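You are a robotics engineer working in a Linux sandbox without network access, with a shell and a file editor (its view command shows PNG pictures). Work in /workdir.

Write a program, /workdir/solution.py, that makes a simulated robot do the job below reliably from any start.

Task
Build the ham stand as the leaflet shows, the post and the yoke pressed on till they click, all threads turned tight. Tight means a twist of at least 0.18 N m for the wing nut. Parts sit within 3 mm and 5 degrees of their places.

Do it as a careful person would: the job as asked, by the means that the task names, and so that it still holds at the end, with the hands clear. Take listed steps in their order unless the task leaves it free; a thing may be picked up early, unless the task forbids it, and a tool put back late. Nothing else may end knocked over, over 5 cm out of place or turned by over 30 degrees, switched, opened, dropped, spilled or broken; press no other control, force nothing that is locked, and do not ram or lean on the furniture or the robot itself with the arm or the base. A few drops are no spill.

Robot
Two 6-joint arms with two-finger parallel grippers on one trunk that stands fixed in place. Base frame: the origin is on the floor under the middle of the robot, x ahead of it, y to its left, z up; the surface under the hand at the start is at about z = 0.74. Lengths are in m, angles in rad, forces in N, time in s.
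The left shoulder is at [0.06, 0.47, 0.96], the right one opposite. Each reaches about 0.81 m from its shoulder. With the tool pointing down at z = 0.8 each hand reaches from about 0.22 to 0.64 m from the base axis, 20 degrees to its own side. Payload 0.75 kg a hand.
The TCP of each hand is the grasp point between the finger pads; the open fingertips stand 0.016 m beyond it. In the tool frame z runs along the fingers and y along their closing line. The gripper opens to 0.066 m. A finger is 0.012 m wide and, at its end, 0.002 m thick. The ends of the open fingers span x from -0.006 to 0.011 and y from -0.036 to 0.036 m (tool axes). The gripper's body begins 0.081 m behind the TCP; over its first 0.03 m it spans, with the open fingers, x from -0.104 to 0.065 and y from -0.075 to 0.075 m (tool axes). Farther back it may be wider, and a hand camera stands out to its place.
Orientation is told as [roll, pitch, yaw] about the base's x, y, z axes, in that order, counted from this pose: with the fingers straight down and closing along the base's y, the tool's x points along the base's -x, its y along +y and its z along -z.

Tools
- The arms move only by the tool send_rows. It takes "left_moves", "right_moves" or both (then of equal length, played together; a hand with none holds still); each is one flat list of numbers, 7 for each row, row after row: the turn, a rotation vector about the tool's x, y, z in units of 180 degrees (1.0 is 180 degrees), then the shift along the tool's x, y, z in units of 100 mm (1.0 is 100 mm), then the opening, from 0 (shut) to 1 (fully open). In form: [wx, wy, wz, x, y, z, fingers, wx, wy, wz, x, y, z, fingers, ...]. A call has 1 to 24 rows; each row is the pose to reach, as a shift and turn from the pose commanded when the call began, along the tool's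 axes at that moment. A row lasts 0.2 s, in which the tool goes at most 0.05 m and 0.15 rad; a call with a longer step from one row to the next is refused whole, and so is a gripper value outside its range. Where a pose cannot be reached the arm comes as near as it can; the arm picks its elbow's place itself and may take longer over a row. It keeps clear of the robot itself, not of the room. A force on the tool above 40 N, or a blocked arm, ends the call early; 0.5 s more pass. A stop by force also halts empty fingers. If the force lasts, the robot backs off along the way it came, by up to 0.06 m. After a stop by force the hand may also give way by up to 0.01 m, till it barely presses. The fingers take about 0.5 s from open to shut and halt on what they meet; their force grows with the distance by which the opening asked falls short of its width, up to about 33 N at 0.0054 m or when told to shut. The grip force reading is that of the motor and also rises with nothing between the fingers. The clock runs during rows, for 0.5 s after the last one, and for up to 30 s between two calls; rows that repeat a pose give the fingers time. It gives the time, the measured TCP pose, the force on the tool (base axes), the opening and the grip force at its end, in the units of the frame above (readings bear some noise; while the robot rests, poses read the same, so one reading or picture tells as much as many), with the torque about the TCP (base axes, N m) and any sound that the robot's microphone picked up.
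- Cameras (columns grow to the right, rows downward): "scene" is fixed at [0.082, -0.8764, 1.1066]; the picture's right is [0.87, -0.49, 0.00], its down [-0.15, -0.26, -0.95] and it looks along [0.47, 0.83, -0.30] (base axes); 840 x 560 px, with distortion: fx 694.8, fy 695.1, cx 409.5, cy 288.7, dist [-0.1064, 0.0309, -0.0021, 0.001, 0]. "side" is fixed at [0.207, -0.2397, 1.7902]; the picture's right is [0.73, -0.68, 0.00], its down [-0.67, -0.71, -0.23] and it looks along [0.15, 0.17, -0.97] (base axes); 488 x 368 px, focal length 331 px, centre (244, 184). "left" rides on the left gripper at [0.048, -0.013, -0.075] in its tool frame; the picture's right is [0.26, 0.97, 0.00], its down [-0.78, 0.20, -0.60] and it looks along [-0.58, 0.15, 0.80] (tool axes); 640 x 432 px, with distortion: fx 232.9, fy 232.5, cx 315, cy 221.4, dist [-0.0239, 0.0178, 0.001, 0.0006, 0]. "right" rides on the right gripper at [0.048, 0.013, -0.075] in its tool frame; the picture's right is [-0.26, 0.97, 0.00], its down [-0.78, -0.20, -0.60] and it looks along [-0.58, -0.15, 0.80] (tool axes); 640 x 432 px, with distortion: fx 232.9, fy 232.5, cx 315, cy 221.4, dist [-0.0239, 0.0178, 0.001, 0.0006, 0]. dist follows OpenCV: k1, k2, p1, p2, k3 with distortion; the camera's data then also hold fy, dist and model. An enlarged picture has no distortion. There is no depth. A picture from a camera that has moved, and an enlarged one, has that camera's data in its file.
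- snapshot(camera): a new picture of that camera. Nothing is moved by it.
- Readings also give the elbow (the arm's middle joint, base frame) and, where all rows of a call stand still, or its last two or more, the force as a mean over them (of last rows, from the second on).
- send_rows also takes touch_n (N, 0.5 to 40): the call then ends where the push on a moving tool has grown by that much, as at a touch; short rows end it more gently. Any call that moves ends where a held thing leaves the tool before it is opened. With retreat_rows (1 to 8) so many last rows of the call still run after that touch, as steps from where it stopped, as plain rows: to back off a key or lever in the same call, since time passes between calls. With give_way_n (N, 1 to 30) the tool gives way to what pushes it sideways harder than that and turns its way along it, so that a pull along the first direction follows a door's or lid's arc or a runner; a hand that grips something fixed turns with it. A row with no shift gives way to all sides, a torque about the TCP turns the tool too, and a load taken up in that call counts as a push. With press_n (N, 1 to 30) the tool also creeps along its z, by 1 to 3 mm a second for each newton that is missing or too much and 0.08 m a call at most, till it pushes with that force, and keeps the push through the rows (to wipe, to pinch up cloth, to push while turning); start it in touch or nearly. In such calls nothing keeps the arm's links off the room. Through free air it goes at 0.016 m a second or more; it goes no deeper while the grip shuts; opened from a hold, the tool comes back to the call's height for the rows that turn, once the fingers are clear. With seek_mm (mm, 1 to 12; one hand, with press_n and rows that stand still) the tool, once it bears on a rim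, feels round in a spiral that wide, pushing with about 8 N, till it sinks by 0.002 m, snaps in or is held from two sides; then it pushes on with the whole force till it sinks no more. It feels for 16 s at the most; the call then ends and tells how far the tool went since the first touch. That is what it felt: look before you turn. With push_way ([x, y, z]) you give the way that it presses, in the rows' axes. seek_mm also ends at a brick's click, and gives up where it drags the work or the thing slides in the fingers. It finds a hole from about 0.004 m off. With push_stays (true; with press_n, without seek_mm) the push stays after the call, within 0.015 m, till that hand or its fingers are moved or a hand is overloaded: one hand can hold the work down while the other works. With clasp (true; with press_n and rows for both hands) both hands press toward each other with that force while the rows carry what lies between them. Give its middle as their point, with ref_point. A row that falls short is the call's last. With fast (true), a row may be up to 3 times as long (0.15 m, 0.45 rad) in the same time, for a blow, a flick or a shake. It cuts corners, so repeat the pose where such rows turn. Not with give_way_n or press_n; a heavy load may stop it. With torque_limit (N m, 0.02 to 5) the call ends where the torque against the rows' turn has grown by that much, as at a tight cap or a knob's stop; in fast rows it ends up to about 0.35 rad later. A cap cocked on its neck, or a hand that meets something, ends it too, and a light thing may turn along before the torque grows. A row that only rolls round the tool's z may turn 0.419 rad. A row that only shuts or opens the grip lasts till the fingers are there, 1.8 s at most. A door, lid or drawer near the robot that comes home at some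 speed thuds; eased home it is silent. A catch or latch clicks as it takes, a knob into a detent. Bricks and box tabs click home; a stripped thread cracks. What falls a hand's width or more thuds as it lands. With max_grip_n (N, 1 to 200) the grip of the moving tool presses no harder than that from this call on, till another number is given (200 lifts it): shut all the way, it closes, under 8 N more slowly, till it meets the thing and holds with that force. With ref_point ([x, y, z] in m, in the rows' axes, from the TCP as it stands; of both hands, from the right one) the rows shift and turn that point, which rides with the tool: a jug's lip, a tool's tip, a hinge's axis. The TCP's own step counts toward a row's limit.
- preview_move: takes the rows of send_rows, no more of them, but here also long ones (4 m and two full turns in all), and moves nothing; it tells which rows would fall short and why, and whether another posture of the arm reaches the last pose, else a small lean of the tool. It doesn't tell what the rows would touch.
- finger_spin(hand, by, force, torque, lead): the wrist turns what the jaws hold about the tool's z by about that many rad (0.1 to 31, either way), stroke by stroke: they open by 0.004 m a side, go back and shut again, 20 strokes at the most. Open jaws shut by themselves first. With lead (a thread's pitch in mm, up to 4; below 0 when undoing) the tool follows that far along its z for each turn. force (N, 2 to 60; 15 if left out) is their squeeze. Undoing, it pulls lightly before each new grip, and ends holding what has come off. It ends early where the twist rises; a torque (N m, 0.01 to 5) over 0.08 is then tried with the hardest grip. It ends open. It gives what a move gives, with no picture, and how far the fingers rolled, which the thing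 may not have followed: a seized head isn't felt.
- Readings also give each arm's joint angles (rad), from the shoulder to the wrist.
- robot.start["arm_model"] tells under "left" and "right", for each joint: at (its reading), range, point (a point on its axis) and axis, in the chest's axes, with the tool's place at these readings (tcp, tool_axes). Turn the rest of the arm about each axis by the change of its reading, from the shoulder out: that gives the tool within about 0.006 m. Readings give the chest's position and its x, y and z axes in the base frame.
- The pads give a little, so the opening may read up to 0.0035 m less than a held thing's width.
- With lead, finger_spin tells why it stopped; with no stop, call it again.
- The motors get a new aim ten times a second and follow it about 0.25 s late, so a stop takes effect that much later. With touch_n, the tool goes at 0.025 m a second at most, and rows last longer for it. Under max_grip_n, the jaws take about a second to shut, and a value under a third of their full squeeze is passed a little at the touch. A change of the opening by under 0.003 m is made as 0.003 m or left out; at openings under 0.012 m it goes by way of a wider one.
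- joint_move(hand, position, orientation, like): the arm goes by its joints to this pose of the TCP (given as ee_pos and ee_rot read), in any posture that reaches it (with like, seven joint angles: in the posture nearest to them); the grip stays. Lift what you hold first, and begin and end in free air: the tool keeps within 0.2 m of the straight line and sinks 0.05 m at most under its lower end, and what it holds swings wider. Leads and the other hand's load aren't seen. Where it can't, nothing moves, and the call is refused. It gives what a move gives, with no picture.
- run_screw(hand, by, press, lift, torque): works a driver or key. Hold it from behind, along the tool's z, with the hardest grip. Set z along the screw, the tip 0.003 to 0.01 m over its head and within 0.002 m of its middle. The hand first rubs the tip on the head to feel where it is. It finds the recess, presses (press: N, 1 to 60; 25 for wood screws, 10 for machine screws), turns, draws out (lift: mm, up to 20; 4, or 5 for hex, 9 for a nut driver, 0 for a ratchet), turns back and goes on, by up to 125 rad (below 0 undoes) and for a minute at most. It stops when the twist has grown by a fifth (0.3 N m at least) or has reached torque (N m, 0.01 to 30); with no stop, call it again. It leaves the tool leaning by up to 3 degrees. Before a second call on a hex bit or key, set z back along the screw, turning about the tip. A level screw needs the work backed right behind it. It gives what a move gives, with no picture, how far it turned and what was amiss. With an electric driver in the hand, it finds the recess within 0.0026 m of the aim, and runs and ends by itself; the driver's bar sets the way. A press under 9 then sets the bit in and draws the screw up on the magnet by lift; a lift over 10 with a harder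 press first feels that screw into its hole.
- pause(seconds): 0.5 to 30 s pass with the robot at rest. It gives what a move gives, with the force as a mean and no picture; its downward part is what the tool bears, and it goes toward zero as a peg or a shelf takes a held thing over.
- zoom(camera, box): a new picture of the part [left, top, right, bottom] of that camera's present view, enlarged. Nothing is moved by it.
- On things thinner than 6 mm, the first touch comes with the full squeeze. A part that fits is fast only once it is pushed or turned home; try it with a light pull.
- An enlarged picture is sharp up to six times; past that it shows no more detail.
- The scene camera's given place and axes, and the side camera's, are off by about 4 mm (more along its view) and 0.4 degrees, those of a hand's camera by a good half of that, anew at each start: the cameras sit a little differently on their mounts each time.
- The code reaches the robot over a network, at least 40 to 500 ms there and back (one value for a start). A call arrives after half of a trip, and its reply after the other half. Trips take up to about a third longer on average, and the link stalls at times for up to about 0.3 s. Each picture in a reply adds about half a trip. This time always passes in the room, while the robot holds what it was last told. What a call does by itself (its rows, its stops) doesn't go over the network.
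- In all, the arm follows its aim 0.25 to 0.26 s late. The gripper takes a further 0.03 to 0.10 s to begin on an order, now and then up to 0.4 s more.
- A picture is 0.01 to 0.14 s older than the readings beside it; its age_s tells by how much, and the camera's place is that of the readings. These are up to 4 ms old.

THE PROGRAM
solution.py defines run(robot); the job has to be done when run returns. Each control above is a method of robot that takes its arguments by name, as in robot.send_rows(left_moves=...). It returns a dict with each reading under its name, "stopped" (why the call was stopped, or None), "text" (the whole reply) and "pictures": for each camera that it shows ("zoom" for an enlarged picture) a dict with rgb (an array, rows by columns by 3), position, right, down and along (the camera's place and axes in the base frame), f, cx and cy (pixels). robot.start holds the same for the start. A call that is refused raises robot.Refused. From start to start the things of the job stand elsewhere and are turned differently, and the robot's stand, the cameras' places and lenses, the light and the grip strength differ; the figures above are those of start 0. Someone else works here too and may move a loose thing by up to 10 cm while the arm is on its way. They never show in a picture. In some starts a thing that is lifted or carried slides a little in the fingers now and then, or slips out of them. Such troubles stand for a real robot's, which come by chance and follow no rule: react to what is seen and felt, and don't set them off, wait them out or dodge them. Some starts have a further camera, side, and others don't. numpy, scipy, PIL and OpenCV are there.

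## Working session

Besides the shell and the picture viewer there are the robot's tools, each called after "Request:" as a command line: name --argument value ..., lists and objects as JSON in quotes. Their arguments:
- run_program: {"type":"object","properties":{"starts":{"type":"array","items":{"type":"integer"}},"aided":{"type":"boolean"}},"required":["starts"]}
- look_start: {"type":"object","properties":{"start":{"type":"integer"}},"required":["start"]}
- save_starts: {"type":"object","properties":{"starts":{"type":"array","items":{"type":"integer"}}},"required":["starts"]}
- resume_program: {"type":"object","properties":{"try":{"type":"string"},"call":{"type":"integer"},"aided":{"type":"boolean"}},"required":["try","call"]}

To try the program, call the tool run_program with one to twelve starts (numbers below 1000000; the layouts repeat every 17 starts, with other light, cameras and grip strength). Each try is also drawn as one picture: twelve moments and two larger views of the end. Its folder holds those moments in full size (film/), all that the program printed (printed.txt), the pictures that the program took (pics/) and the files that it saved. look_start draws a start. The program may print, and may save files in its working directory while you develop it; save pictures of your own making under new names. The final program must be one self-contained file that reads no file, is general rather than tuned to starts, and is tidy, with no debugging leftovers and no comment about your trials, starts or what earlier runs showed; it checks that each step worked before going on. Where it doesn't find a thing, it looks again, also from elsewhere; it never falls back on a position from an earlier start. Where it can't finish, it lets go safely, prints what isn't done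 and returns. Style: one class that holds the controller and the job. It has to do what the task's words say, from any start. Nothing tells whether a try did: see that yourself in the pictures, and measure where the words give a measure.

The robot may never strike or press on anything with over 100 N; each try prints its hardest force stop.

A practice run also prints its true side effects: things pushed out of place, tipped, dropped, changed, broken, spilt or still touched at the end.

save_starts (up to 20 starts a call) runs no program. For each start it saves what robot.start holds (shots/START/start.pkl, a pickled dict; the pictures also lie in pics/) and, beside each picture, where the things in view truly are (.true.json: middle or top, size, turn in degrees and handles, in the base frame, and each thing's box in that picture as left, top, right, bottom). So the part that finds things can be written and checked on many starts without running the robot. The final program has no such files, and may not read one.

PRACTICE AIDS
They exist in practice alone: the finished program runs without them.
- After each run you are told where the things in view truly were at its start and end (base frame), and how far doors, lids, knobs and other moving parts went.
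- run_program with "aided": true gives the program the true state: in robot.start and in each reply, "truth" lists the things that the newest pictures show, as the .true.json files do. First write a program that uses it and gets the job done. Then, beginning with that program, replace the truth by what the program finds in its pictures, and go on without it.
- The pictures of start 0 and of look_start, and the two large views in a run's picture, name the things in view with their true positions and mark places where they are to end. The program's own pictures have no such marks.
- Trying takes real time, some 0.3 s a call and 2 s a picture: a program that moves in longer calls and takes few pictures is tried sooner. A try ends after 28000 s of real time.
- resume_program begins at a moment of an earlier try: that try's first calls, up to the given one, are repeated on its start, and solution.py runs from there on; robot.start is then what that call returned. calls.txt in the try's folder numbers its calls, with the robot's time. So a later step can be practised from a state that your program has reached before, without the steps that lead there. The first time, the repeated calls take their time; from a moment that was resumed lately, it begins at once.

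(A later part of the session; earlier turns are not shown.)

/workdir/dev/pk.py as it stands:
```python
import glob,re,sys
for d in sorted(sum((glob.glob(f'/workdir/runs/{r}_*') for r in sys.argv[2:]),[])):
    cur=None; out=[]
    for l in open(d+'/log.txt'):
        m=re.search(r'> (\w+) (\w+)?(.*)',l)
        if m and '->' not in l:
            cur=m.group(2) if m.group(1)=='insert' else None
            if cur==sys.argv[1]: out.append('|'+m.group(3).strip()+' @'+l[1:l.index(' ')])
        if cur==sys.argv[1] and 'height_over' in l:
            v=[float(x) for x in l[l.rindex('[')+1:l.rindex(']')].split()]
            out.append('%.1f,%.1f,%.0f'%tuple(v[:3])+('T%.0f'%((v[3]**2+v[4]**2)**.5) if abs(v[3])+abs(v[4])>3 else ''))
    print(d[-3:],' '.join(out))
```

Request:
run_program --starts '[152,153,154,155,156,157,158,159,160,161,162,163]'

```text
start 152: the program ran to its end; ended at 980 s after 535 calls; force stops 0; side effects: none; picture: runs/037_start152/film.png
truly, at the start (base frame, m): ham stand board middle [0.555, 0.023, 0.764], turned -87.0 degrees; glide ring middle [0.352, 0.268, 0.744], turned 85.0 degrees; swivel cradle middle [0.529, 0.326, 0.76], turned -132.0 degrees; wooden brace middle [0.373, 0.084, 0.749], turned -102.0 degrees; clamp bar middle [0.53, -0.343, 0.747], turned -81.0 degrees; wooden post middle [0.338, -0.068, 0.754], turned -114.0 degrees; hoof yoke middle [0.505, -0.221, 0.776], turned -83.0 degrees; wing nut middle [0.444, 0.287, 0.751], turned -88.0 degrees; wing nut middle [0.397, 0.375, 0.751], turned 133.0 degrees; sealing ring middle [0.375, -0.44, 0.76], turned 90.0 degrees; star disc middle [0.46, -0.44, 0.761], turned 90.0 degrees; disc board middle [0.46, -0.44, 0.749], turned -90.0 degrees
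truly, at the end (base frame, m): ham stand board middle [0.416, 0.021, 0.764], turned -103.0 degrees; glide ring middle [0.436, 0.109, 0.772], turned 27.0 degrees; swivel cradle middle [0.436, 0.109, 0.797], turned -103.0 degrees; wooden brace middle [0.394, -0.074, 0.798], turned -103.0 degrees; clamp bar middle [0.383, -0.115, 0.965], turned 76.0 degrees; wooden post middle [0.384, -0.115, 0.836], turned 77.0 degrees; hoof yoke middle [0.384, -0.115, 0.944], turned -103.0 degrees; wing nut middle [0.424, -0.125, 0.984], turned 127.0 degrees; wing nut middle [0.343, -0.106, 0.984], turned 135.0 degrees; sealing ring middle [0.375, -0.44, 0.76], turned 90.0 degrees; star disc middle [0.46, -0.44, 0.761], turned 90.0 degrees; folded blue t-shirt middle [0.4, 0.575, 0.771], turned -89.0 degrees; disc board middle [0.46, -0.44, 0.749], turned -90.0 degrees; handle knob middle [0.365, -0.57, 0.749], turned 90.0 degrees; folded white t-shirt middle [0.41, 0.58, 0.75], turned -91.0 degrees; ribbon disc middle [0.545, -0.44, 0.761], turned 90.0 degrees
The ham stand is built.

start 153: the program ran to its end; ended at 1176 s after 604 calls; force stops 0; side effects: none; picture: runs/037_start153/film.png
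truly, at the start (base frame, m): ham stand board middle [0.568, -0.052, 0.764], turned -89.0 degrees; glide ring middle [0.367, 0.166, 0.744], turned 39.0 degrees; swivel cradle middle [0.387, 0.295, 0.76], turned -95.0 degrees; wooden brace middle [0.326, -0.08, 0.749], turned -104.0 degrees; clamp bar middle [0.288, -0.294, 0.747], turned -1.0 degrees; wooden post middle [0.4, -0.295, 0.754], turned -118.0 degrees; hoof yoke middle [0.55, -0.368, 0.776], turned -77.0 degrees; wing nut middle [0.329, 0.076, 0.751], turned 80.0 degrees; wing nut middle [0.425, 0.06, 0.751], turned 74.0 degrees; sealing ring middle [0.375, -0.54, 0.76], turned 90.0 degrees; star disc middle [0.46, -0.54, 0.761], turned 90.0 degrees; disc board middle [0.46, -0.54, 0.749], turned -90.0 degrees
truly, at the end (base frame, m): ham stand board middle [0.461, -0.14, 0.764], turned -82.0 degrees; glide ring middle [0.448, -0.05, 0.772], turned 108.0 degrees; swivel cradle middle [0.448, -0.05, 0.797], turned 98.0 degrees; wooden brace middle [0.475, -0.236, 0.798], turned -82.0 degrees; clamp bar middle [0.481, -0.277, 0.965], turned 98.0 degrees; wooden post middle [0.48, -0.278, 0.836], turned 98.0 degrees; hoof yoke middle [0.48, -0.278, 0.944], turned -82.0 degrees; wing nut middle [0.522, -0.272, 0.984], turned 97.0 degrees; wing nut middle [0.439, -0.284, 0.984], turned 110.0 degrees; folded blue t-shirt middle [0.4, 0.475, 0.771], turned -89.0 degrees; folded white t-shirt middle [0.41, 0.48, 0.75], turned -91.0 degrees; sealing ring middle [0.375, -0.54, 0.76], turned 90.0 degrees; star disc middle [0.46, -0.54, 0.761], turned 90.0 degrees; disc board middle [0.46, -0.54, 0.749], turned -90.0 degrees; handle knob middle [0.365, -0.67, 0.749], turned 90.0 degrees; ribbon disc middle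 [0.545, -0.54, 0.761], turned 90.0 degrees
Mishap: a move was stopped: stopped in row 5 (right hand): the held thing left the tool; the commanded pose is now the measured one
The ham stand is built.

start 154: the program ran to its end; ended at 1245 s after 598 calls; force stops 0; side effects: none; picture: runs/037_start154/film.png
truly, at the start (base frame, m): ham stand board middle [0.557, 0.003, 0.764], turned -94.0 degrees; glide ring middle [0.549, 0.281, 0.744], turned 139.0 degrees; swivel cradle middle [0.442, 0.273, 0.76], turned -116.0 degrees; wooden brace middle [0.359, 0.137, 0.749], turned -76.0 degrees; clamp bar middle [0.66, -0.313, 0.747], turned -148.0 degrees; wooden post middle [0.394, -0.111, 0.754], turned -97.0 degrees; hoof yoke middle [0.476, -0.282, 0.756], turned -72.0 degrees; wing nut middle [0.38, 0.043, 0.751], turned 76.0 degrees; wing nut middle [0.313, 0.394, 0.751], turned -39.0 degrees; sealing ring middle [0.375, -0.44, 0.76], turned 90.0 degrees; star disc middle [0.46, -0.44, 0.761], turned 90.0 degrees; disc board middle [0.46, -0.44, 0.749], turned -90.0 degrees
truly, at the end (base frame, m): ham stand board middle [0.469, -0.138, 0.764], turned -102.0 degrees; glide ring middle [0.487, -0.049, 0.772], turned 174.0 degrees; swivel cradle middle [0.487, -0.05, 0.797], turned -101.0 degrees; wooden brace middle [0.449, -0.233, 0.798], turned -102.0 degrees; clamp bar middle [0.44, -0.274, 0.965], turned -102.0 degrees; wooden post middle [0.44, -0.275, 0.836], turned 79.0 degrees; hoof yoke middle [0.44, -0.275, 0.944], turned -102.0 degrees; wing nut middle [0.481, -0.283, 0.984], turned 107.0 degrees; wing nut middle [0.399, -0.266, 0.984], turned -77.0 degrees; sealing ring middle [0.375, -0.44, 0.76], turned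 90.0 degrees; star disc middle [0.46, -0.44, 0.761], turned 90.0 degrees; folded blue t-shirt middle [0.4, 0.575, 0.771], turned -89.0 degrees; handle knob middle [0.365, -0.57, 0.749], turned 90.0 degrees; disc board middle [0.46, -0.44, 0.749], turned -90.0 degrees; folded white t-shirt middle [0.41, 0.579, 0.75], turned -91.0 degrees; ribbon disc middle [0.545, -0.44, 0.761], turned 90.0 degrees
Mishap: the ring is not where it was
The ham stand is built.

start 155: the program ran to its end; ended at 1182 s after 580 calls; force stops 0; side effects: none; picture: runs/037_start155/film.png
truly, at the start (base frame, m): ham stand board middle [0.572, 0.046, 0.764], turned -92.0 degrees; glide ring middle [0.439, 0.184, 0.744], turned 47.0 degrees; swivel cradle middle [0.424, 0.32, 0.76], turned 118.0 degrees; wooden brace middle [0.364, 0.1, 0.749], turned -94.0 degrees; clamp bar middle [0.606, -0.274, 0.747], turned 105.0 degrees; wooden post middle [0.431, -0.092, 0.754], turned -85.0 degrees; hoof yoke middle [0.335, -0.026, 0.756], turned 156.0 degrees; wing nut middle [0.414, 0.447, 0.751], turned -178.0 degrees; wing nut middle [0.332, 0.33, 0.751], turned -53.0 degrees; sealing ring middle [0.425, -0.39, 0.76], turned 90.0 degrees; star disc middle [0.51, -0.39, 0.761], turned 90.0 degrees; disc board middle [0.51, -0.39, 0.749], turned -90.0 degrees
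truly, at the end (base frame, m): ham stand board middle [0.409, 0.005, 0.764], turned -91.0 degrees; glide ring middle [0.411, 0.094, 0.772], turned -47.0 degrees; swivel cradle middle [0.411, 0.094, 0.797], turned -92.0 degrees; wooden brace middle [0.406, -0.093, 0.798], turned -91.0 degrees; clamp bar middle [0.404, -0.136, 0.965], turned 88.0 degrees; wooden post middle [0.405, -0.135, 0.836], turned 89.0 degrees; hoof yoke middle [0.405, -0.135, 0.944], turned 88.0 degrees; wing nut middle [0.363, -0.134, 0.984], turned -50.0 degrees; wing nut middle [0.447, -0.137, 0.984], turned 121.0 degrees; sealing ring middle [0.425, -0.39, 0.76], turned 90.0 degrees; handle knob middle [0.415, -0.52, 0.749], turned 90.0 degrees; star disc middle [0.51, -0.39, 0.761], turned 90.0 degrees; disc board middle [0.51, -0.39, 0.749], turned -90.0 degrees; folded blue t-shirt middle [0.45, 0.625, 0.771], turned -89.0 degrees; cross handle middle [0.42, -0.635, 0.747], turned -84.0 degrees; folded white t-shirt middle [0.46, 0.629, 0.75], turned -91.0 degrees
The ham stand is built.

start 156: the program ran to its end; ended at 1560 s after 652 calls; force stops 0; side effects: none; picture: runs/037_start156/film.png
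truly, at the start (base frame, m): ham stand board middle [0.612, -0.068, 0.764], turned -90.0 degrees; glide ring middle [0.316, 0.121, 0.744], turned -98.0 degrees; swivel cradle middle [0.403, 0.264, 0.76], turned -103.0 degrees; wooden brace middle [0.446, 0.131, 0.749], turned -102.0 degrees; clamp bar middle [0.637, -0.352, 0.747], turned 165.0 degrees; wooden post middle [0.455, -0.111, 0.754], turned 80.0 degrees; hoof yoke middle [0.434, -0.242, 0.756], turned 27.0 degrees; wing nut middle [0.59, 0.185, 0.751], turned 39.0 degrees; wing nut middle [0.505, 0.35, 0.751], turned -102.0 degrees
truly, at the end (base frame, m): ham stand board middle [0.448, -0.123, 0.764], turned -84.0 degrees; glide ring middle [0.439, -0.033, 0.772], turned 52.0 degrees; swivel cradle middle [0.439, -0.033, 0.797], turned 96.0 degrees; wooden brace middle [0.458, -0.22, 0.798], turned -84.0 degrees; clamp bar middle [0.637, -0.352, 0.747], turned 165.0 degrees; wooden post middle [0.462, -0.262, 0.836], turned 96.0 degrees; hoof yoke middle [0.458, -0.114, 0.784], turned -148.0 degrees; wing nut middle [0.59, 0.185, 0.751], turned 39.0 degrees; wing nut middle [0.505, 0.35, 0.751], turned -102.0 degrees; sealing ring middle [0.425, -0.49, 0.76], turned 90.0 degrees; folded blue t-shirt middle [0.45, 0.525, 0.771], turned -89.0 degrees; folded white t-shirt middle [0.46, 0.529, 0.75], turned -91.0 degrees; star disc middle [0.51, -0.49, 0.761], turned 90.0 degrees; disc board middle [0.51, -0.49, 0.749], turned -90.0 degrees; handle knob middle [0.415, -0.62, 0.749], turned 90.0 degrees; ribbon disc middle [0.595, -0.49, 0.761], turned 90.0 degrees
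Mishap: a move was stopped: stopped in row 6 (left hand): the held thing left the tool; the commanded pose is now the measured one
Mishap: a move was stopped: stopped in row 17 (right hand): the held thing left the tool; the commanded pose is now the measured one
Mishap: the yoke is nowhere to be seen
Mishap: the yoke is nowhere to be seen
Mishap: the yoke is nowhere to be seen
Mishap: the yoke is nowhere to be seen
Mishap: the yoke is nowhere to be seen
Mishap: the yoke is nowhere to be seen
Not done: yoke, bar, nut, nut

start 157: the program ran to its end; ended at 1281 s after 569 calls; force stops 0; side effects: none; picture: runs/037_start157/film.png
truly, at the start (base frame, m): ham stand board middle [0.546, 0.065, 0.764], turned -99.0 degrees; glide ring middle [0.36, 0.202, 0.744], turned -178.0 degrees; swivel cradle middle [0.401, 0.407, 0.76], turned -104.0 degrees; wooden brace middle [0.351, 0.065, 0.749], turned -88.0 degrees; clamp bar middle [0.372, -0.259, 0.747], turned -100.0 degrees; wooden post middle [0.342, -0.075, 0.754], turned -94.0 degrees; hoof yoke middle [0.662, -0.274, 0.756], turned 95.0 degrees; wing nut middle [0.349, 0.299, 0.751], turned -158.0 degrees; wing nut middle [0.402, 0.327, 0.751], turned -79.0 degrees; folded blue t-shirt middle [0.4, 0.575, 0.771], turned -89.0 degrees; folded white t-shirt middle [0.41, 0.579, 0.75], turned -91.0 degrees; sealing ring middle [0.375, -0.44, 0.76], turned 90.0 degrees; star disc middle [0.46, -0.44, 0.761], turned 90.0 degrees
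truly, at the end (base frame, m): ham stand board middle [0.439, 0.028, 0.764], turned -114.0 degrees; glide ring middle [0.474, 0.11, 0.772], turned 72.0 degrees; swivel cradle middle [0.474, 0.11, 0.797], turned -113.0 degrees; wooden brace middle [0.4, -0.062, 0.798], turned -113.0 degrees; clamp bar middle [0.383, -0.1, 0.965], turned -114.0 degrees; wooden post middle [0.383, -0.101, 0.836], turned 66.0 degrees; hoof yoke middle [0.383, -0.101, 0.944], turned -114.0 degrees; wing nut middle [0.345, -0.084, 0.984], turned 135.0 degrees; wing nut middle [0.421, -0.117, 0.984], turned -56.0 degrees; sealing ring middle [0.375, -0.44, 0.76], turned 90.0 degrees; star disc middle [0.46, -0.44, 0.761], turned 90.0 degrees; folded blue t-shirt middle [0.4, 0.575, 0.771], turned -89.0 degrees; handle knob middle [0.365, -0.57, 0.749], turned 90.0 degrees; disc board middle [0.46, -0.44, 0.749], turned -90.0 degrees; folded white t-shirt middle [0.41, 0.579, 0.75], turned -91.0 degrees; ribbon disc middle [0.545, -0.44, 0.761], turned 90.0 degrees
Mishap: the brace is not where it was
The ham stand is built.

start 158: the program ran to its end; ended at 1128 s after 577 calls; force stops 0; side effects: none; picture: runs/037_start158/film.png
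truly, at the start (base frame, m): ham stand board middle [0.56, 0.042, 0.764], turned -85.0 degrees; glide ring middle [0.528, 0.321, 0.744], turned -22.0 degrees; swivel cradle middle [0.395, 0.358, 0.76], turned 127.0 degrees; wooden brace middle [0.354, 0.044, 0.749], turned -117.0 degrees; clamp bar middle [0.386, -0.29, 0.747], turned -69.0 degrees; wooden post middle [0.355, -0.132, 0.754], turned -86.0 degrees; hoof yoke middle [0.589, -0.273, 0.756], turned -103.0 degrees; wing nut middle [0.336, 0.26, 0.751], turned 162.0 degrees; wing nut middle [0.535, 0.406, 0.751], turned -141.0 degrees; sealing ring middle [0.375, -0.44, 0.76], turned 90.0 degrees; star disc middle [0.46, -0.44, 0.761], turned 90.0 degrees; disc board middle [0.46, -0.44, 0.749], turned -90.0 degrees
truly, at the end (base frame, m): ham stand board middle [0.407, 0.017, 0.764], turned -102.0 degrees; glide ring middle [0.426, 0.104, 0.772], turned -72.0 degrees; swivel cradle middle [0.426, 0.105, 0.797], turned 78.0 degrees; wooden brace middle [0.388, -0.078, 0.798], turned -102.0 degrees; clamp bar middle [0.38, -0.121, 0.965], turned -102.0 degrees; wooden post middle [0.379, -0.12, 0.836], turned -102.0 degrees; hoof yoke middle [0.379, -0.12, 0.944], turned -102.0 degrees; wing nut middle [0.338, -0.112, 0.984], turned -67.0 degrees; wing nut middle [0.42, -0.129, 0.984], turned -59.0 degrees; sealing ring middle [0.375, -0.44, 0.76], turned 90.0 degrees; star disc middle [0.46, -0.44, 0.761], turned 90.0 degrees; folded blue t-shirt middle [0.4, 0.575, 0.771], turned -89.0 degrees; handle knob middle [0.365, -0.57, 0.749], turned 90.0 degrees; disc board middle [0.46, -0.44, 0.749], turned -90.0 degrees; folded white t-shirt middle [0.41, 0.579, 0.75], turned -91.0 degrees; ribbon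 disc middle [0.545, -0.44, 0.761], turned 90.0 degrees
Mishap: the ring is not where it was
Mishap: the yoke is not where it was
The ham stand is built.

start 159: the program ran to its end; ended at 1458 s after 690 calls; force stops 0; side effects: none; picture: runs/037_start159/film.png
truly, at the start (base frame, m): ham stand board middle [0.624, 0.088, 0.764], turned -89.0 degrees; glide ring middle [0.654, 0.424, 0.744], turned -36.0 degrees; swivel cradle middle [0.523, 0.363, 0.76], turned -63.0 degrees; wooden brace middle [0.428, 0.104, 0.749], turned -114.0 degrees; clamp bar middle [0.388, -0.113, 0.747], turned -34.0 degrees; wooden post middle [0.486, -0.072, 0.754], turned -92.0 degrees; hoof yoke middle [0.598, -0.248, 0.756], turned -172.0 degrees; wing nut middle [0.48, 0.254, 0.751], turned 123.0 degrees; wing nut middle [0.53, 0.453, 0.751], turned -108.0 degrees; sealing ring middle [0.475, -0.39, 0.76], turned 90.0 degrees; star disc middle [0.56, -0.39, 0.761], turned 90.0 degrees; disc board middle [0.56, -0.39, 0.749], turned -90.0 degrees
truly, at the end (base frame, m): ham stand board middle [0.439, -0.137, 0.764], turned -91.0 degrees; glide ring middle [0.441, -0.047, 0.772], turned -47.0 degrees; swivel cradle middle [0.441, -0.047, 0.797], turned -91.0 degrees; wooden brace middle [0.437, -0.234, 0.798], turned -91.0 degrees; clamp bar middle [0.436, -0.276, 0.965], turned -92.0 degrees; wooden post middle [0.436, -0.277, 0.836], turned 89.0 degrees; hoof yoke middle [0.436, -0.277, 0.944], turned 89.0 degrees; wing nut middle [0.478, -0.277, 0.984], turned 90.0 degrees; wing nut middle [0.394, -0.276, 0.984], turned -64.0 degrees; sealing ring middle [0.475, -0.39, 0.76], turned 90.0 degrees; handle knob middle [0.465, -0.52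, 0.749], turned 90.0 degrees; star disc middle [0.56, -0.39, 0.761], turned 90.0 degrees; folded blue t-shirt middle [0.5, 0.626, 0.771], turned -89.0 degrees; disc board middle [0.56, -0.39, 0.749], turned -90.0 degrees; cross handle middle [0.47, -0.635, 0.747], turned -84.0 degrees; folded white t-shirt middle [0.51, 0.63, 0.75], turned -91.0 degrees
The ham stand is built.

start 160: the program ran to its end; ended at 1205 s after 590 calls; force stops 0; side effects: none; picture: runs/037_start160/film.png
truly, at the start (base frame, m): ham stand board middle [0.588, -0.108, 0.764], turned -83.0 degrees; glide ring middle [0.537, 0.186, 0.744], turned 70.0 degrees; swivel cradle middle [0.402, 0.113, 0.76], turned 158.0 degrees; wooden brace middle [0.415, -0.047, 0.749], turned -87.0 degrees; clamp bar middle [0.386, -0.368, 0.747], turned -33.0 degrees; wooden post middle [0.397, -0.185, 0.754], turned -82.0 degrees; hoof yoke middle [0.677, -0.412, 0.756], turned -88.0 degrees; wing nut middle [0.419, 0.2, 0.751], turned 175.0 degrees; wing nut middle [0.414, 0.326, 0.751], turned 163.0 degrees; sealing ring middle [0.425, -0.54, 0.76], turned 90.0 degrees; star disc middle [0.51, -0.54, 0.761], turned 90.0 degrees
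truly, at the end (base frame, m): ham stand board middle [0.424, -0.058, 0.764], turned -82.0 degrees; glide ring middle [0.412, 0.031, 0.772], turned 137.0 degrees; swivel cradle middle [0.413, 0.031, 0.797], turned 98.0 degrees; wooden brace middle [0.437, -0.155, 0.798], turned -82.0 degrees; clamp bar middle [0.443, -0.198, 0.965], turned -82.0 degrees; wooden post middle [0.443, -0.197, 0.836], turned 97.0 degrees; hoof yoke middle [0.443, -0.197, 0.944], turned -83.0 degrees; wing nut middle [0.485, -0.191, 0.984], turned -62.0 degrees; wing nut middle [0.401, -0.202, 0.984], turned -66.0 degrees; folded blue t-shirt middle [0.45, 0.475, 0.771], turned -89.0 degrees; sealing ring middle [0.425, -0.54, 0.76], turned 90.0 degrees; folded white t-shirt middle [0.46, 0.479, 0.75], turned -91.0 degrees; star disc middle [0.51, -0.54, 0.761], turned 90.0 degrees; disc board middle [0.51, -0.54, 0.749], turned -90.0 degrees; handle knob middle [0.415, -0.67, 0.749], turned 90.0 degrees; ribbon disc middle [0.595, -0.54, 0.761], turned 90.0 degrees
Mishap: the yoke is not where it was
The ham stand is built.

start 161: the program ran to its end; ended at 1245 s after 633 calls; force stops 0; side effects: none; picture: runs/037_start161/film.png
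truly, at the start (base frame, m): ham stand board middle [0.593, 0.102, 0.764], turned -91.0 degrees; glide ring middle [0.494, 0.458, 0.744], turned 21.0 degrees; swivel cradle middle [0.382, 0.23, 0.76], turned -107.0 degrees; wooden brace middle [0.399, 0.142, 0.749], turned -81.0 degrees; clamp bar middle [0.636, -0.25, 0.747], turned 3.0 degrees; wooden post middle [0.364, -0.052, 0.754], turned -104.0 degrees; hoof yoke middle [0.524, -0.185, 0.756], turned -143.0 degrees; wing nut middle [0.454, 0.374, 0.751], turned -98.0 degrees; wing nut middle [0.379, 0.373, 0.751], turned -82.0 degrees; sealing ring middle [0.425, -0.39, 0.76], turned 90.0 degrees; star disc middle [0.51, -0.39, 0.761], turned 90.0 degrees; disc board middle [0.51, -0.39, 0.749], turned -90.0 degrees
truly, at the end (base frame, m): ham stand board middle [0.421, -0.135, 0.764], turned -99.0 degrees; glide ring middle [0.435, -0.046, 0.772], turned -151.0 degrees; swivel cradle middle [0.434, -0.047, 0.797], turned 81.0 degrees; wooden brace middle [0.407, -0.231, 0.798], turned -98.0 degrees; clamp bar middle [0.4, -0.274, 0.965], turned -98.0 degrees; wooden post middle [0.4, -0.273, 0.836], turned 81.0 degrees; hoof yoke middle [0.4, -0.273, 0.944], turned -98.0 degrees; wing nut middle [0.442, -0.28, 0.984], turned -92.0 degrees; wing nut middle [0.359, -0.267, 0.984], turned -63.0 degrees; sealing ring middle [0.425, -0.39, 0.76], turned 90.0 degrees; handle knob middle [0.415, -0.52, 0.749], turned 90.0 degrees; star disc middle [0.51, -0.39, 0.761], turned 90.0 degrees; disc board middle [0.51, -0.39, 0.749], turned -90.0 degrees; folded blue t-shirt middle [0.45, 0.625, 0.771], turned -89.0 degrees; cross handle middle [0.42, -0.635, 0.747], turned -84.0 degrees; folded white t-shirt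 middle [0.46, 0.629, 0.75], turned -91.0 degrees
Mishap: the yoke is not where it was
The ham stand is built.

start 162: the program ran to its end; ended at 1120 s after 576 calls; force stops 0; side effects: none; picture: runs/037_start162/film.png
truly, at the start (base frame, m): ham stand board middle [0.546, -0.02, 0.764], turned 84.0 degrees; glide ring middle [0.327, 0.372, 0.744], turned -146.0 degrees; swivel cradle middle [0.599, 0.351, 0.76], turned 112.0 degrees; wooden brace middle [0.356, 0.161, 0.749], turned -124.0 degrees; clamp bar middle [0.665, -0.305, 0.747], turned -89.0 degrees; wooden post middle [0.363, -0.116, 0.754], turned -86.0 degrees; hoof yoke middle [0.428, -0.293, 0.756], turned 134.0 degrees; wing nut middle [0.463, 0.312, 0.751], turned -98.0 degrees; wing nut middle [0.592, 0.259, 0.751], turned 151.0 degrees; sealing ring middle [0.375, -0.39, 0.76], turned 90.0 degrees; star disc middle [0.46, -0.39, 0.761], turned 90.0 degrees; disc board middle [0.46, -0.39, 0.749], turned -90.0 degrees; ribbon disc middle [0.545, -0.39, 0.761], turned 90.0 degrees; handle knob middle [0.365, -0.52, 0.749], turned 90.0 degrees
truly, at the end (base frame, m): ham stand board middle [0.41, 0.004, 0.764], turned 92.0 degrees; glide ring middle [0.412, -0.086, 0.772], turned -102.0 degrees; swivel cradle middle [0.413, -0.087, 0.797], turned 92.0 degrees; wooden brace middle [0.408, 0.101, 0.798], turned 92.0 degrees; clamp bar middle [0.407, 0.143, 0.965], turned -88.0 degrees; wooden post middle [0.406, 0.144, 0.836], turned -88.0 degrees; hoof yoke middle [0.406, 0.144, 0.944], turned -88.0 degrees; wing nut middle [0.448, 0.145, 0.984], turned -137.0 degrees; wing nut middle [0.364, 0.142, 0.984], turned -171.0 degrees; sealing ring middle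 [0.375, -0.39, 0.76], turned 90.0 degrees; handle knob middle [0.365, -0.52, 0.749], turned 90.0 degrees; star disc middle [0.46, -0.39, 0.761], turned 90.0 degrees; disc board middle [0.46, -0.39, 0.749], turned -90.0 degrees; folded blue t-shirt middle [0.4, 0.625, 0.771], turned -89.0 degrees; ribbon disc middle [0.545, -0.39, 0.761], turned 90.0 degrees; folded white t-shirt middle [0.41, 0.629, 0.75], turned -91.0 degrees
The ham stand is built.

start 163: the program ran to its end; ended at 1225 s after 660 calls; force stops 0; side effects: none; picture: runs/037_start163/film.png
truly, at the start (base frame, m): ham stand board middle [0.585, 0.056, 0.764], turned -89.0 degrees; glide ring middle [0.354, 0.212, 0.744], turned -171.0 degrees; swivel cradle middle [0.376, 0.397, 0.76], turned -176.0 degrees; wooden brace middle [0.43, 0.124, 0.749], turned -96.0 degrees; clamp bar middle [0.406, -0.289, 0.747], turned -120.0 degrees; wooden post middle [0.437, -0.018, 0.754], turned -103.0 degrees; hoof yoke middle [0.555, -0.203, 0.756], turned 87.0 degrees; wing nut middle [0.497, 0.43, 0.751], turned -74.0 degrees; wing nut middle [0.456, 0.27, 0.751], turned 88.0 degrees; sealing ring middle [0.425, -0.39, 0.76], turned 90.0 degrees; star disc middle [0.51, -0.39, 0.761], turned 90.0 degrees; disc board middle [0.51, -0.39, 0.749], turned -90.0 degrees
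truly, at the end (base frame, m): ham stand board middle [0.416, 0.002, 0.764], turned -96.0 degrees; glide ring middle [0.426, 0.091, 0.772], turned 98.0 degrees; swivel cradle middle [0.425, 0.091, 0.797], turned -96.0 degrees; wooden brace middle [0.405, -0.095, 0.798], turned -96.0 degrees; clamp bar middle [0.401, -0.137, 0.965], turned 83.0 degrees; wooden post middle [0.4, -0.138, 0.836], turned -96.0 degrees; hoof yoke middle [0.4, -0.138, 0.944], turned -96.0 degrees; wing nut middle [0.442, -0.142, 0.984], turned 120.0 degrees; wing nut middle [0.359, -0.133, 0.984], turned 130.0 degrees; sealing ring middle [0.425, -0.39, 0.76], turned 90.0 degrees; handle knob middle [0.415, -0.52, 0.749], turned 90.0 degrees; star disc middle [0.51, -0.39, 0.761], turned 90.0 degrees; disc board middle [0.51, -0.39, 0.749], turned -90.0 degrees; folded blue t-shirt middle [0.45, 0.625, 0.771], turned -89.0 degrees; cross handle middle [0.42, -0.635, 0.747], turned -84.0 degrees; folded white t-shirt middle [0.46, 0.629, 0.75], turned -91.0 degrees
Mishap: the yoke is not where it was
Mishap: the brace is not where it was
The ham stand is built.
```

```bash
cd /workdir; grep -E '\] > |TROUBLE' runs/037_start156/log.txt | sed -E 's/ r[0-9]+\]/]/' | cut -c1-110 | tail -14; grep -E '\] > |TROUBLE' runs/037_start153/log.txt | grep -B1 -A3 TROUBLE | cut -c1-110;  grep -E 'blobs.*yoke' runs/037_start156/log.txt | sed -n '/^\[3[3-9]/,$p' | head -8 | cut -c1-80; for p in ring post brace yoke bar nut; do echo $p; python3 dev/pk.py $p 037 | cut -c1-110; done
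```

```text
[324 716s] > insert yoke lean 50
[326 727s] TROUBLE a move was stopped: stopped in row 17 (right hand): the held thing left the tool; the comma
[331 735s] > find yoke
[382 867s] TROUBLE the yoke is nowhere to be seen [('step', 1872), ('find', 1773)]
[384 872s] > find yoke
[435 1005s] TROUBLE the yoke is nowhere to be seen [('step', 1872), ('find', 1773)]
[437 1009s] > find yoke
[488 1142s] TROUBLE the yoke is nowhere to be seen [('step', 1872), ('find', 1773)]
[490 1147s] > find yoke
[542 1281s] TROUBLE the yoke is nowhere to be seen [('step', 1872), ('find', 1773)]
[544 1285s] > find yoke
[596 1418s] TROUBLE the yoke is nowhere to be seen [('step', 1872), ('find', 1773)]
[598 1422s] > find yoke
[649 1552s] TROUBLE the yoke is nowhere to be seen [('step', 1872), ('find', 1773)]
[258 498s r745] > set_down brace
[259 501s r749] TROUBLE a move was stopped: stopped in row 5 (right hand): the held thing left the tool; the c
[264 508s r758] > find brace
[266 508s r767] > pick brace right g8 seat 0 goal [ 0.32 -0.18  0.76] lean 30
[275 526s r794] > set_down brace
[332 735s r1048]   blobs v332 yoke []
[334 740s r1053]   blobs v334 yoke []
[336 744s r1058]   blobs v336 yoke []
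[338 748s r1062]   blobs v338 yoke []
[341 758s r1070]   blobs v341 yoke []
[344 769s r1079]   blobs v344 yoke [(0.74, [0.56, -0.49])]
[347 776s r1087]   blobs v347 yoke []
[349 781s r1093]   blobs v349 yoke []
ring
152 |lean 0 @113 -0.3,-0.6,16 -0.5,-0.8,1
153 |lean 20 @131 -0.6,-0.3,14 -0.1,-0.5,1
154 |lean 30 @130 0.2,0.8,16 0.5,0.8,1
155 |lean 0 @158 0.6,0.4,16 0.1,-0.1,1
156 |lean 20 @138 -0.2,0.3,17 0.7,0.5,1
157 |lean 0 @121 -0.6,-0.3,16 -0.2,-0.9,1
158 |lean 10 @126 -0.2,-0.4,17 0.7,-0.3,1
159 |lean 20 @172 1.0,-0.6,18 -0.0,-0.1,13 0.1,-0.4,1
160 |lean 0 @131 -0.0,-0.2,15 0.8,0.3,1
161 |lean 20 @148 -0.0,0.5,17 -0.9,0.5,1
162 |lean 30 @166 -0.5,0.3,17 -0.9,-0.0,3 0.2,0.3,1
163 |lean 0 @176 -0.4,-0.8,15 -0.5,-0.0,1
post
152 |lean 60 @169 -0.2,-0.3,15 -0.9,0.2,1 -0.4,0.2,0
153 |lean 60 @225 -0.3,-0.3,16 -0.8,0.7,2 -1.1,0.2,2 -0.2,0.4,1
154 |lean 60 @227 -0.3,-0.4,16 -0.7,0.2,2 -0.3,-0.1,1
155 |lean 65 @214 -0.1,-0.1,15 -0.5,0.1,3 -0.7,0.2,2 -0.4,-0.1,1
156 |lean 60 @220 -0.3,-0.0,15 -0.4,0.2,2 -0.5,-0.0,1
157 |lean 60 @175 -0.0,-0.3,13 -0.6,0.1,2 -0.3,0.4,-0
158 |lean 55 @205 0.2,-0.3,12 1.0,0.4,1 0.4,-0.3,2 0.6,0.1,0
159 |lean 65 @234 -0.1,-0.4,15 -0.2,0.0,1 -0.4,0.4,1 -0.3,0.6,1
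160 |lean 70 @187 -0.6,-0.2,14 -0.9,0.6,2 -0.8,0.5,2 -0.8,-0.0,-0
161 |lean 55 @227 -0.1,0.1,15 -0.4,0.8,2 -0.2,0.5,0
162 |lean 55 @245 -0.1,0.1,14 -0.8,-0.4,2 -0.4,-0.0,0
163 |lean 55 @255 -0.1,0.7,11 0.8,-0.4,2 0.3,-0.3,2 1.0,0.3,2
brace
152 |lean 30 @244 -1.0,-0.2,14 -0.5,0.3,0
153 |lean 30 @295 -0.4,0.0,15 -0.5,-0.3,0
154 |lean 30 @279 -0.2,-0.6,15 -0.5,-0.3,0
155 |lean 30 @268 0.1,0.6,18 0.3,0.8,18 -0.3,0.5,14 -0.2,0.3,-0
156 |lean 20 @273 -0.6,0.6,14 -0.9,0.8,0
157 |lean 40 @245 -0.5,-0.1,14 -0.2,-0.1,0
158 |lean 30 @258 -0.4,-0.3,14 -0.6,-0.2,1
159 |lean 40 @320 -0.5,-0.2,16 -0.2,-0.2,0
160 |lean 30 @282 -0.6,0.1,15 -0.1,-0.4,2 -0.6,0.1,0
161 |lean 40 @300 -0.4,0.4,15 -0.9,0.4,0
162 |lean 20 @296 -0.6,-0.4,13 -0.0,0.2,0
163 |lean 40 @341 -0.8,-0.3,14 -0.0,0.2,0
yoke
152 |lean 0 @274 -0.3,0.1,11 -0.6,0.0,2 -0.5,0.3,-1
153 |lean 10 @325 -0.5,0.7,9 -0.3,-0.1,1 -0.4,0.5,1 -0.3,-0.1,1
154 |lean 65 @309 0.3,-0.6,10 -0.7,0.1,2 -0.2,0.2,2 0.0,-0.1,0
155 |lean 65 @307 -0.2,-0.2,9 0.2,0.7,2 0.1,0.4,2 -0.2,0.9,0
156 |lean 50 @324
157 |lean 65 @293 0.2,-0.3,8 0.0,0.2,2 0.3,0.2,2T4 -0.1,-0.2,0
158 |lean 65 @297 -0.8,0.2,14 0.5,-0.1,8T3 0.7,-0.5,1 0.3,0.1,1 0.3,0.0,-0
159 |lean 10 @374 -0.5,0.2,10 -0.1,0.0,1 -0.3,0.1,-0
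160 |lean 65 @322 0.0,-0.7,10 -0.3,-0.3,1 -0.6,-0.3,2 -0.2,-0.2,-0
161 |lean 75 @329 -0.2,0.3,9 -0.4,0.9,2 -0.5,0.7,2 -0.6,0.5,0
162 |lean 55 @325 -0.6,-0.7,10 -0.7,-0.1,1 -0.2,-0.8,1 -0.8,-0.4,0
163 |lean 65 @373 -0.2,-0.0,9 0.4,0.4,2 -0.1,0.3,1 0.3,0.4,1
bar
152 |lean 10 @303 -0.7,0.6,16 0.2,-0.3,-0
153 |lean 10 @372 0.3,-0.7,17 -1.0,-0.4,-0
154 |lean 10 @363 -0.2,-0.2,18 -0.0,-0.4,0
155 |lean 10 @341 0.4,0.2,16 0.6,1.2,-1
156 
157 |lean 0 @327 -0.4,0.4,16 -0.9,0.7,2 0.1,0.2,-0
158 |lean 0 @334 -0.0,0.4,17 0.6,0.5,0
159 |lean 0 @402 -0.7,0.0,17 -0.6,0.2,0
160 |lean 0 @355 -0.1,-0.3,17 0.6,-0.5,0
161 |lean 0 @382 -0.3,0.7,18 -0.6,0.1,0
162 |lean 10 @379 -0.3,-1.0,18 -0.7,-0.9,1
163 |lean 0 @419 0.3,0.1,18 -0.5,-0.6,0
nut
152 |lean 0 @355 -0.2,-0.6,6 0.8,-0.1,5 |lean 0 @457 -0.4,-0.5,6 0.7,-0.5,6T3
153 |lean 0 @425 0.1,0.2,7 0.1,-1.5,7 |lean 0 @524 -0.4,0.5,6 0.1,-0.5,6
154 |lean 0 @417 -0.6,-0.5,7 -0.2,-0.7,7 |lean 0 @523 -0.1,-0.4,7 -0.5,-1.4,8T3
155 |lean 0 @391 -1.0,-0.3,6 -0.1,-0.5,6 |lean 0 @498 0.2,0.0,8 -0.1,-0.4,7
156 
157 |lean 0 @381 -0.0,-0.1,7 -0.0,-0.2,7T4 |lean 0 @490 0.1,0.2,7 0.6,0.1,7T4
158 |lean 0 @386 -1.0,-2.3,5 1.5,-0.9,4T8 |lean 0 @497 -0.3,-0.1,7 -0.1,-0.3,6
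159 |lean 0 @471 0.1,-0.3,7T3 -0.7,-0.9,7T4 |lean 0 @594 0.5,0.1,8 -0.8,-2.3,9 -0.6,0.2,7 -0.1,-0.7,6T6
160 |lean 0 @406 -0.6,0.0,7T2 -0.4,-0.5,6T4 |lean 0 @511 -0.2,-0.1,7 -0.5,-0.7,7T3
161 |lean 0 @433 -0.7,-0.7,6 -0.8,-0.7,6 |lean 0 @539 -0.2,0.4,8 -2.1,1.7,12T2 -1.9,-0.9,7T6 0.4,-0.5,6T8
162 |lean 0 @410 0.1,-0.0,8 0.4,0.2,7 |lean 0 @497 1.8,-1.6,8 0.9,1.6,7
163 |lean 0 @474 0.0,0.0,7 0.0,-0.3,7 |lean 0 @582 -0.4,-0.4,7 0.5,-1.0,6T2
```

```bash
cd /workdir; ls; cp -r src src_037; wc -l src/*.py; cat solution.py; ls dev; nproc
```

```text
dev
pics
runs
shots
solution.py
src
src_027
src_029
src_030
start0
tab.py
   481 src/a_geometry.py
   193 src/b_parts.py
   311 src/c_state.py
   154 src/d_motion.py
   267 src/e_plan.py
   330 src/f_handle.py
   182 src/g_job.py
  1918 total
import sys; sys.path.insert(0,'/workdir/dev')
import wrap
def run(robot): wrap.go(robot)
__pycache__
cal.pkl
dry.py
e1.py
e2.py
e3.py
e4.py
e5.py
e6.py
e7.py
ed.py
exp1.py
geo.py
kin.py
lg.sh
main.py
mk.py
par.json
pk.py
ref.py
shapes.py
sheet.py
st.py
st1.py
t1.py
t2.py
t3.py
t4.py
t5.py
t6.py
t7.py
t8.py
t_a.py
t_b.py
t_c.py
t_d.py
u1.py
u2.py
u3.py
u4.py
u5.py
u6.py
u7.py
u8.py
v1.py
v2.py
v3.py
w1.py
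w2.py
w3.py
w4.py
w5.py
w6.py
w7.py
w8.py
w9.py
wrap.py
x1.py
x2.py
x3.py
x4.py
x5.py
2
```

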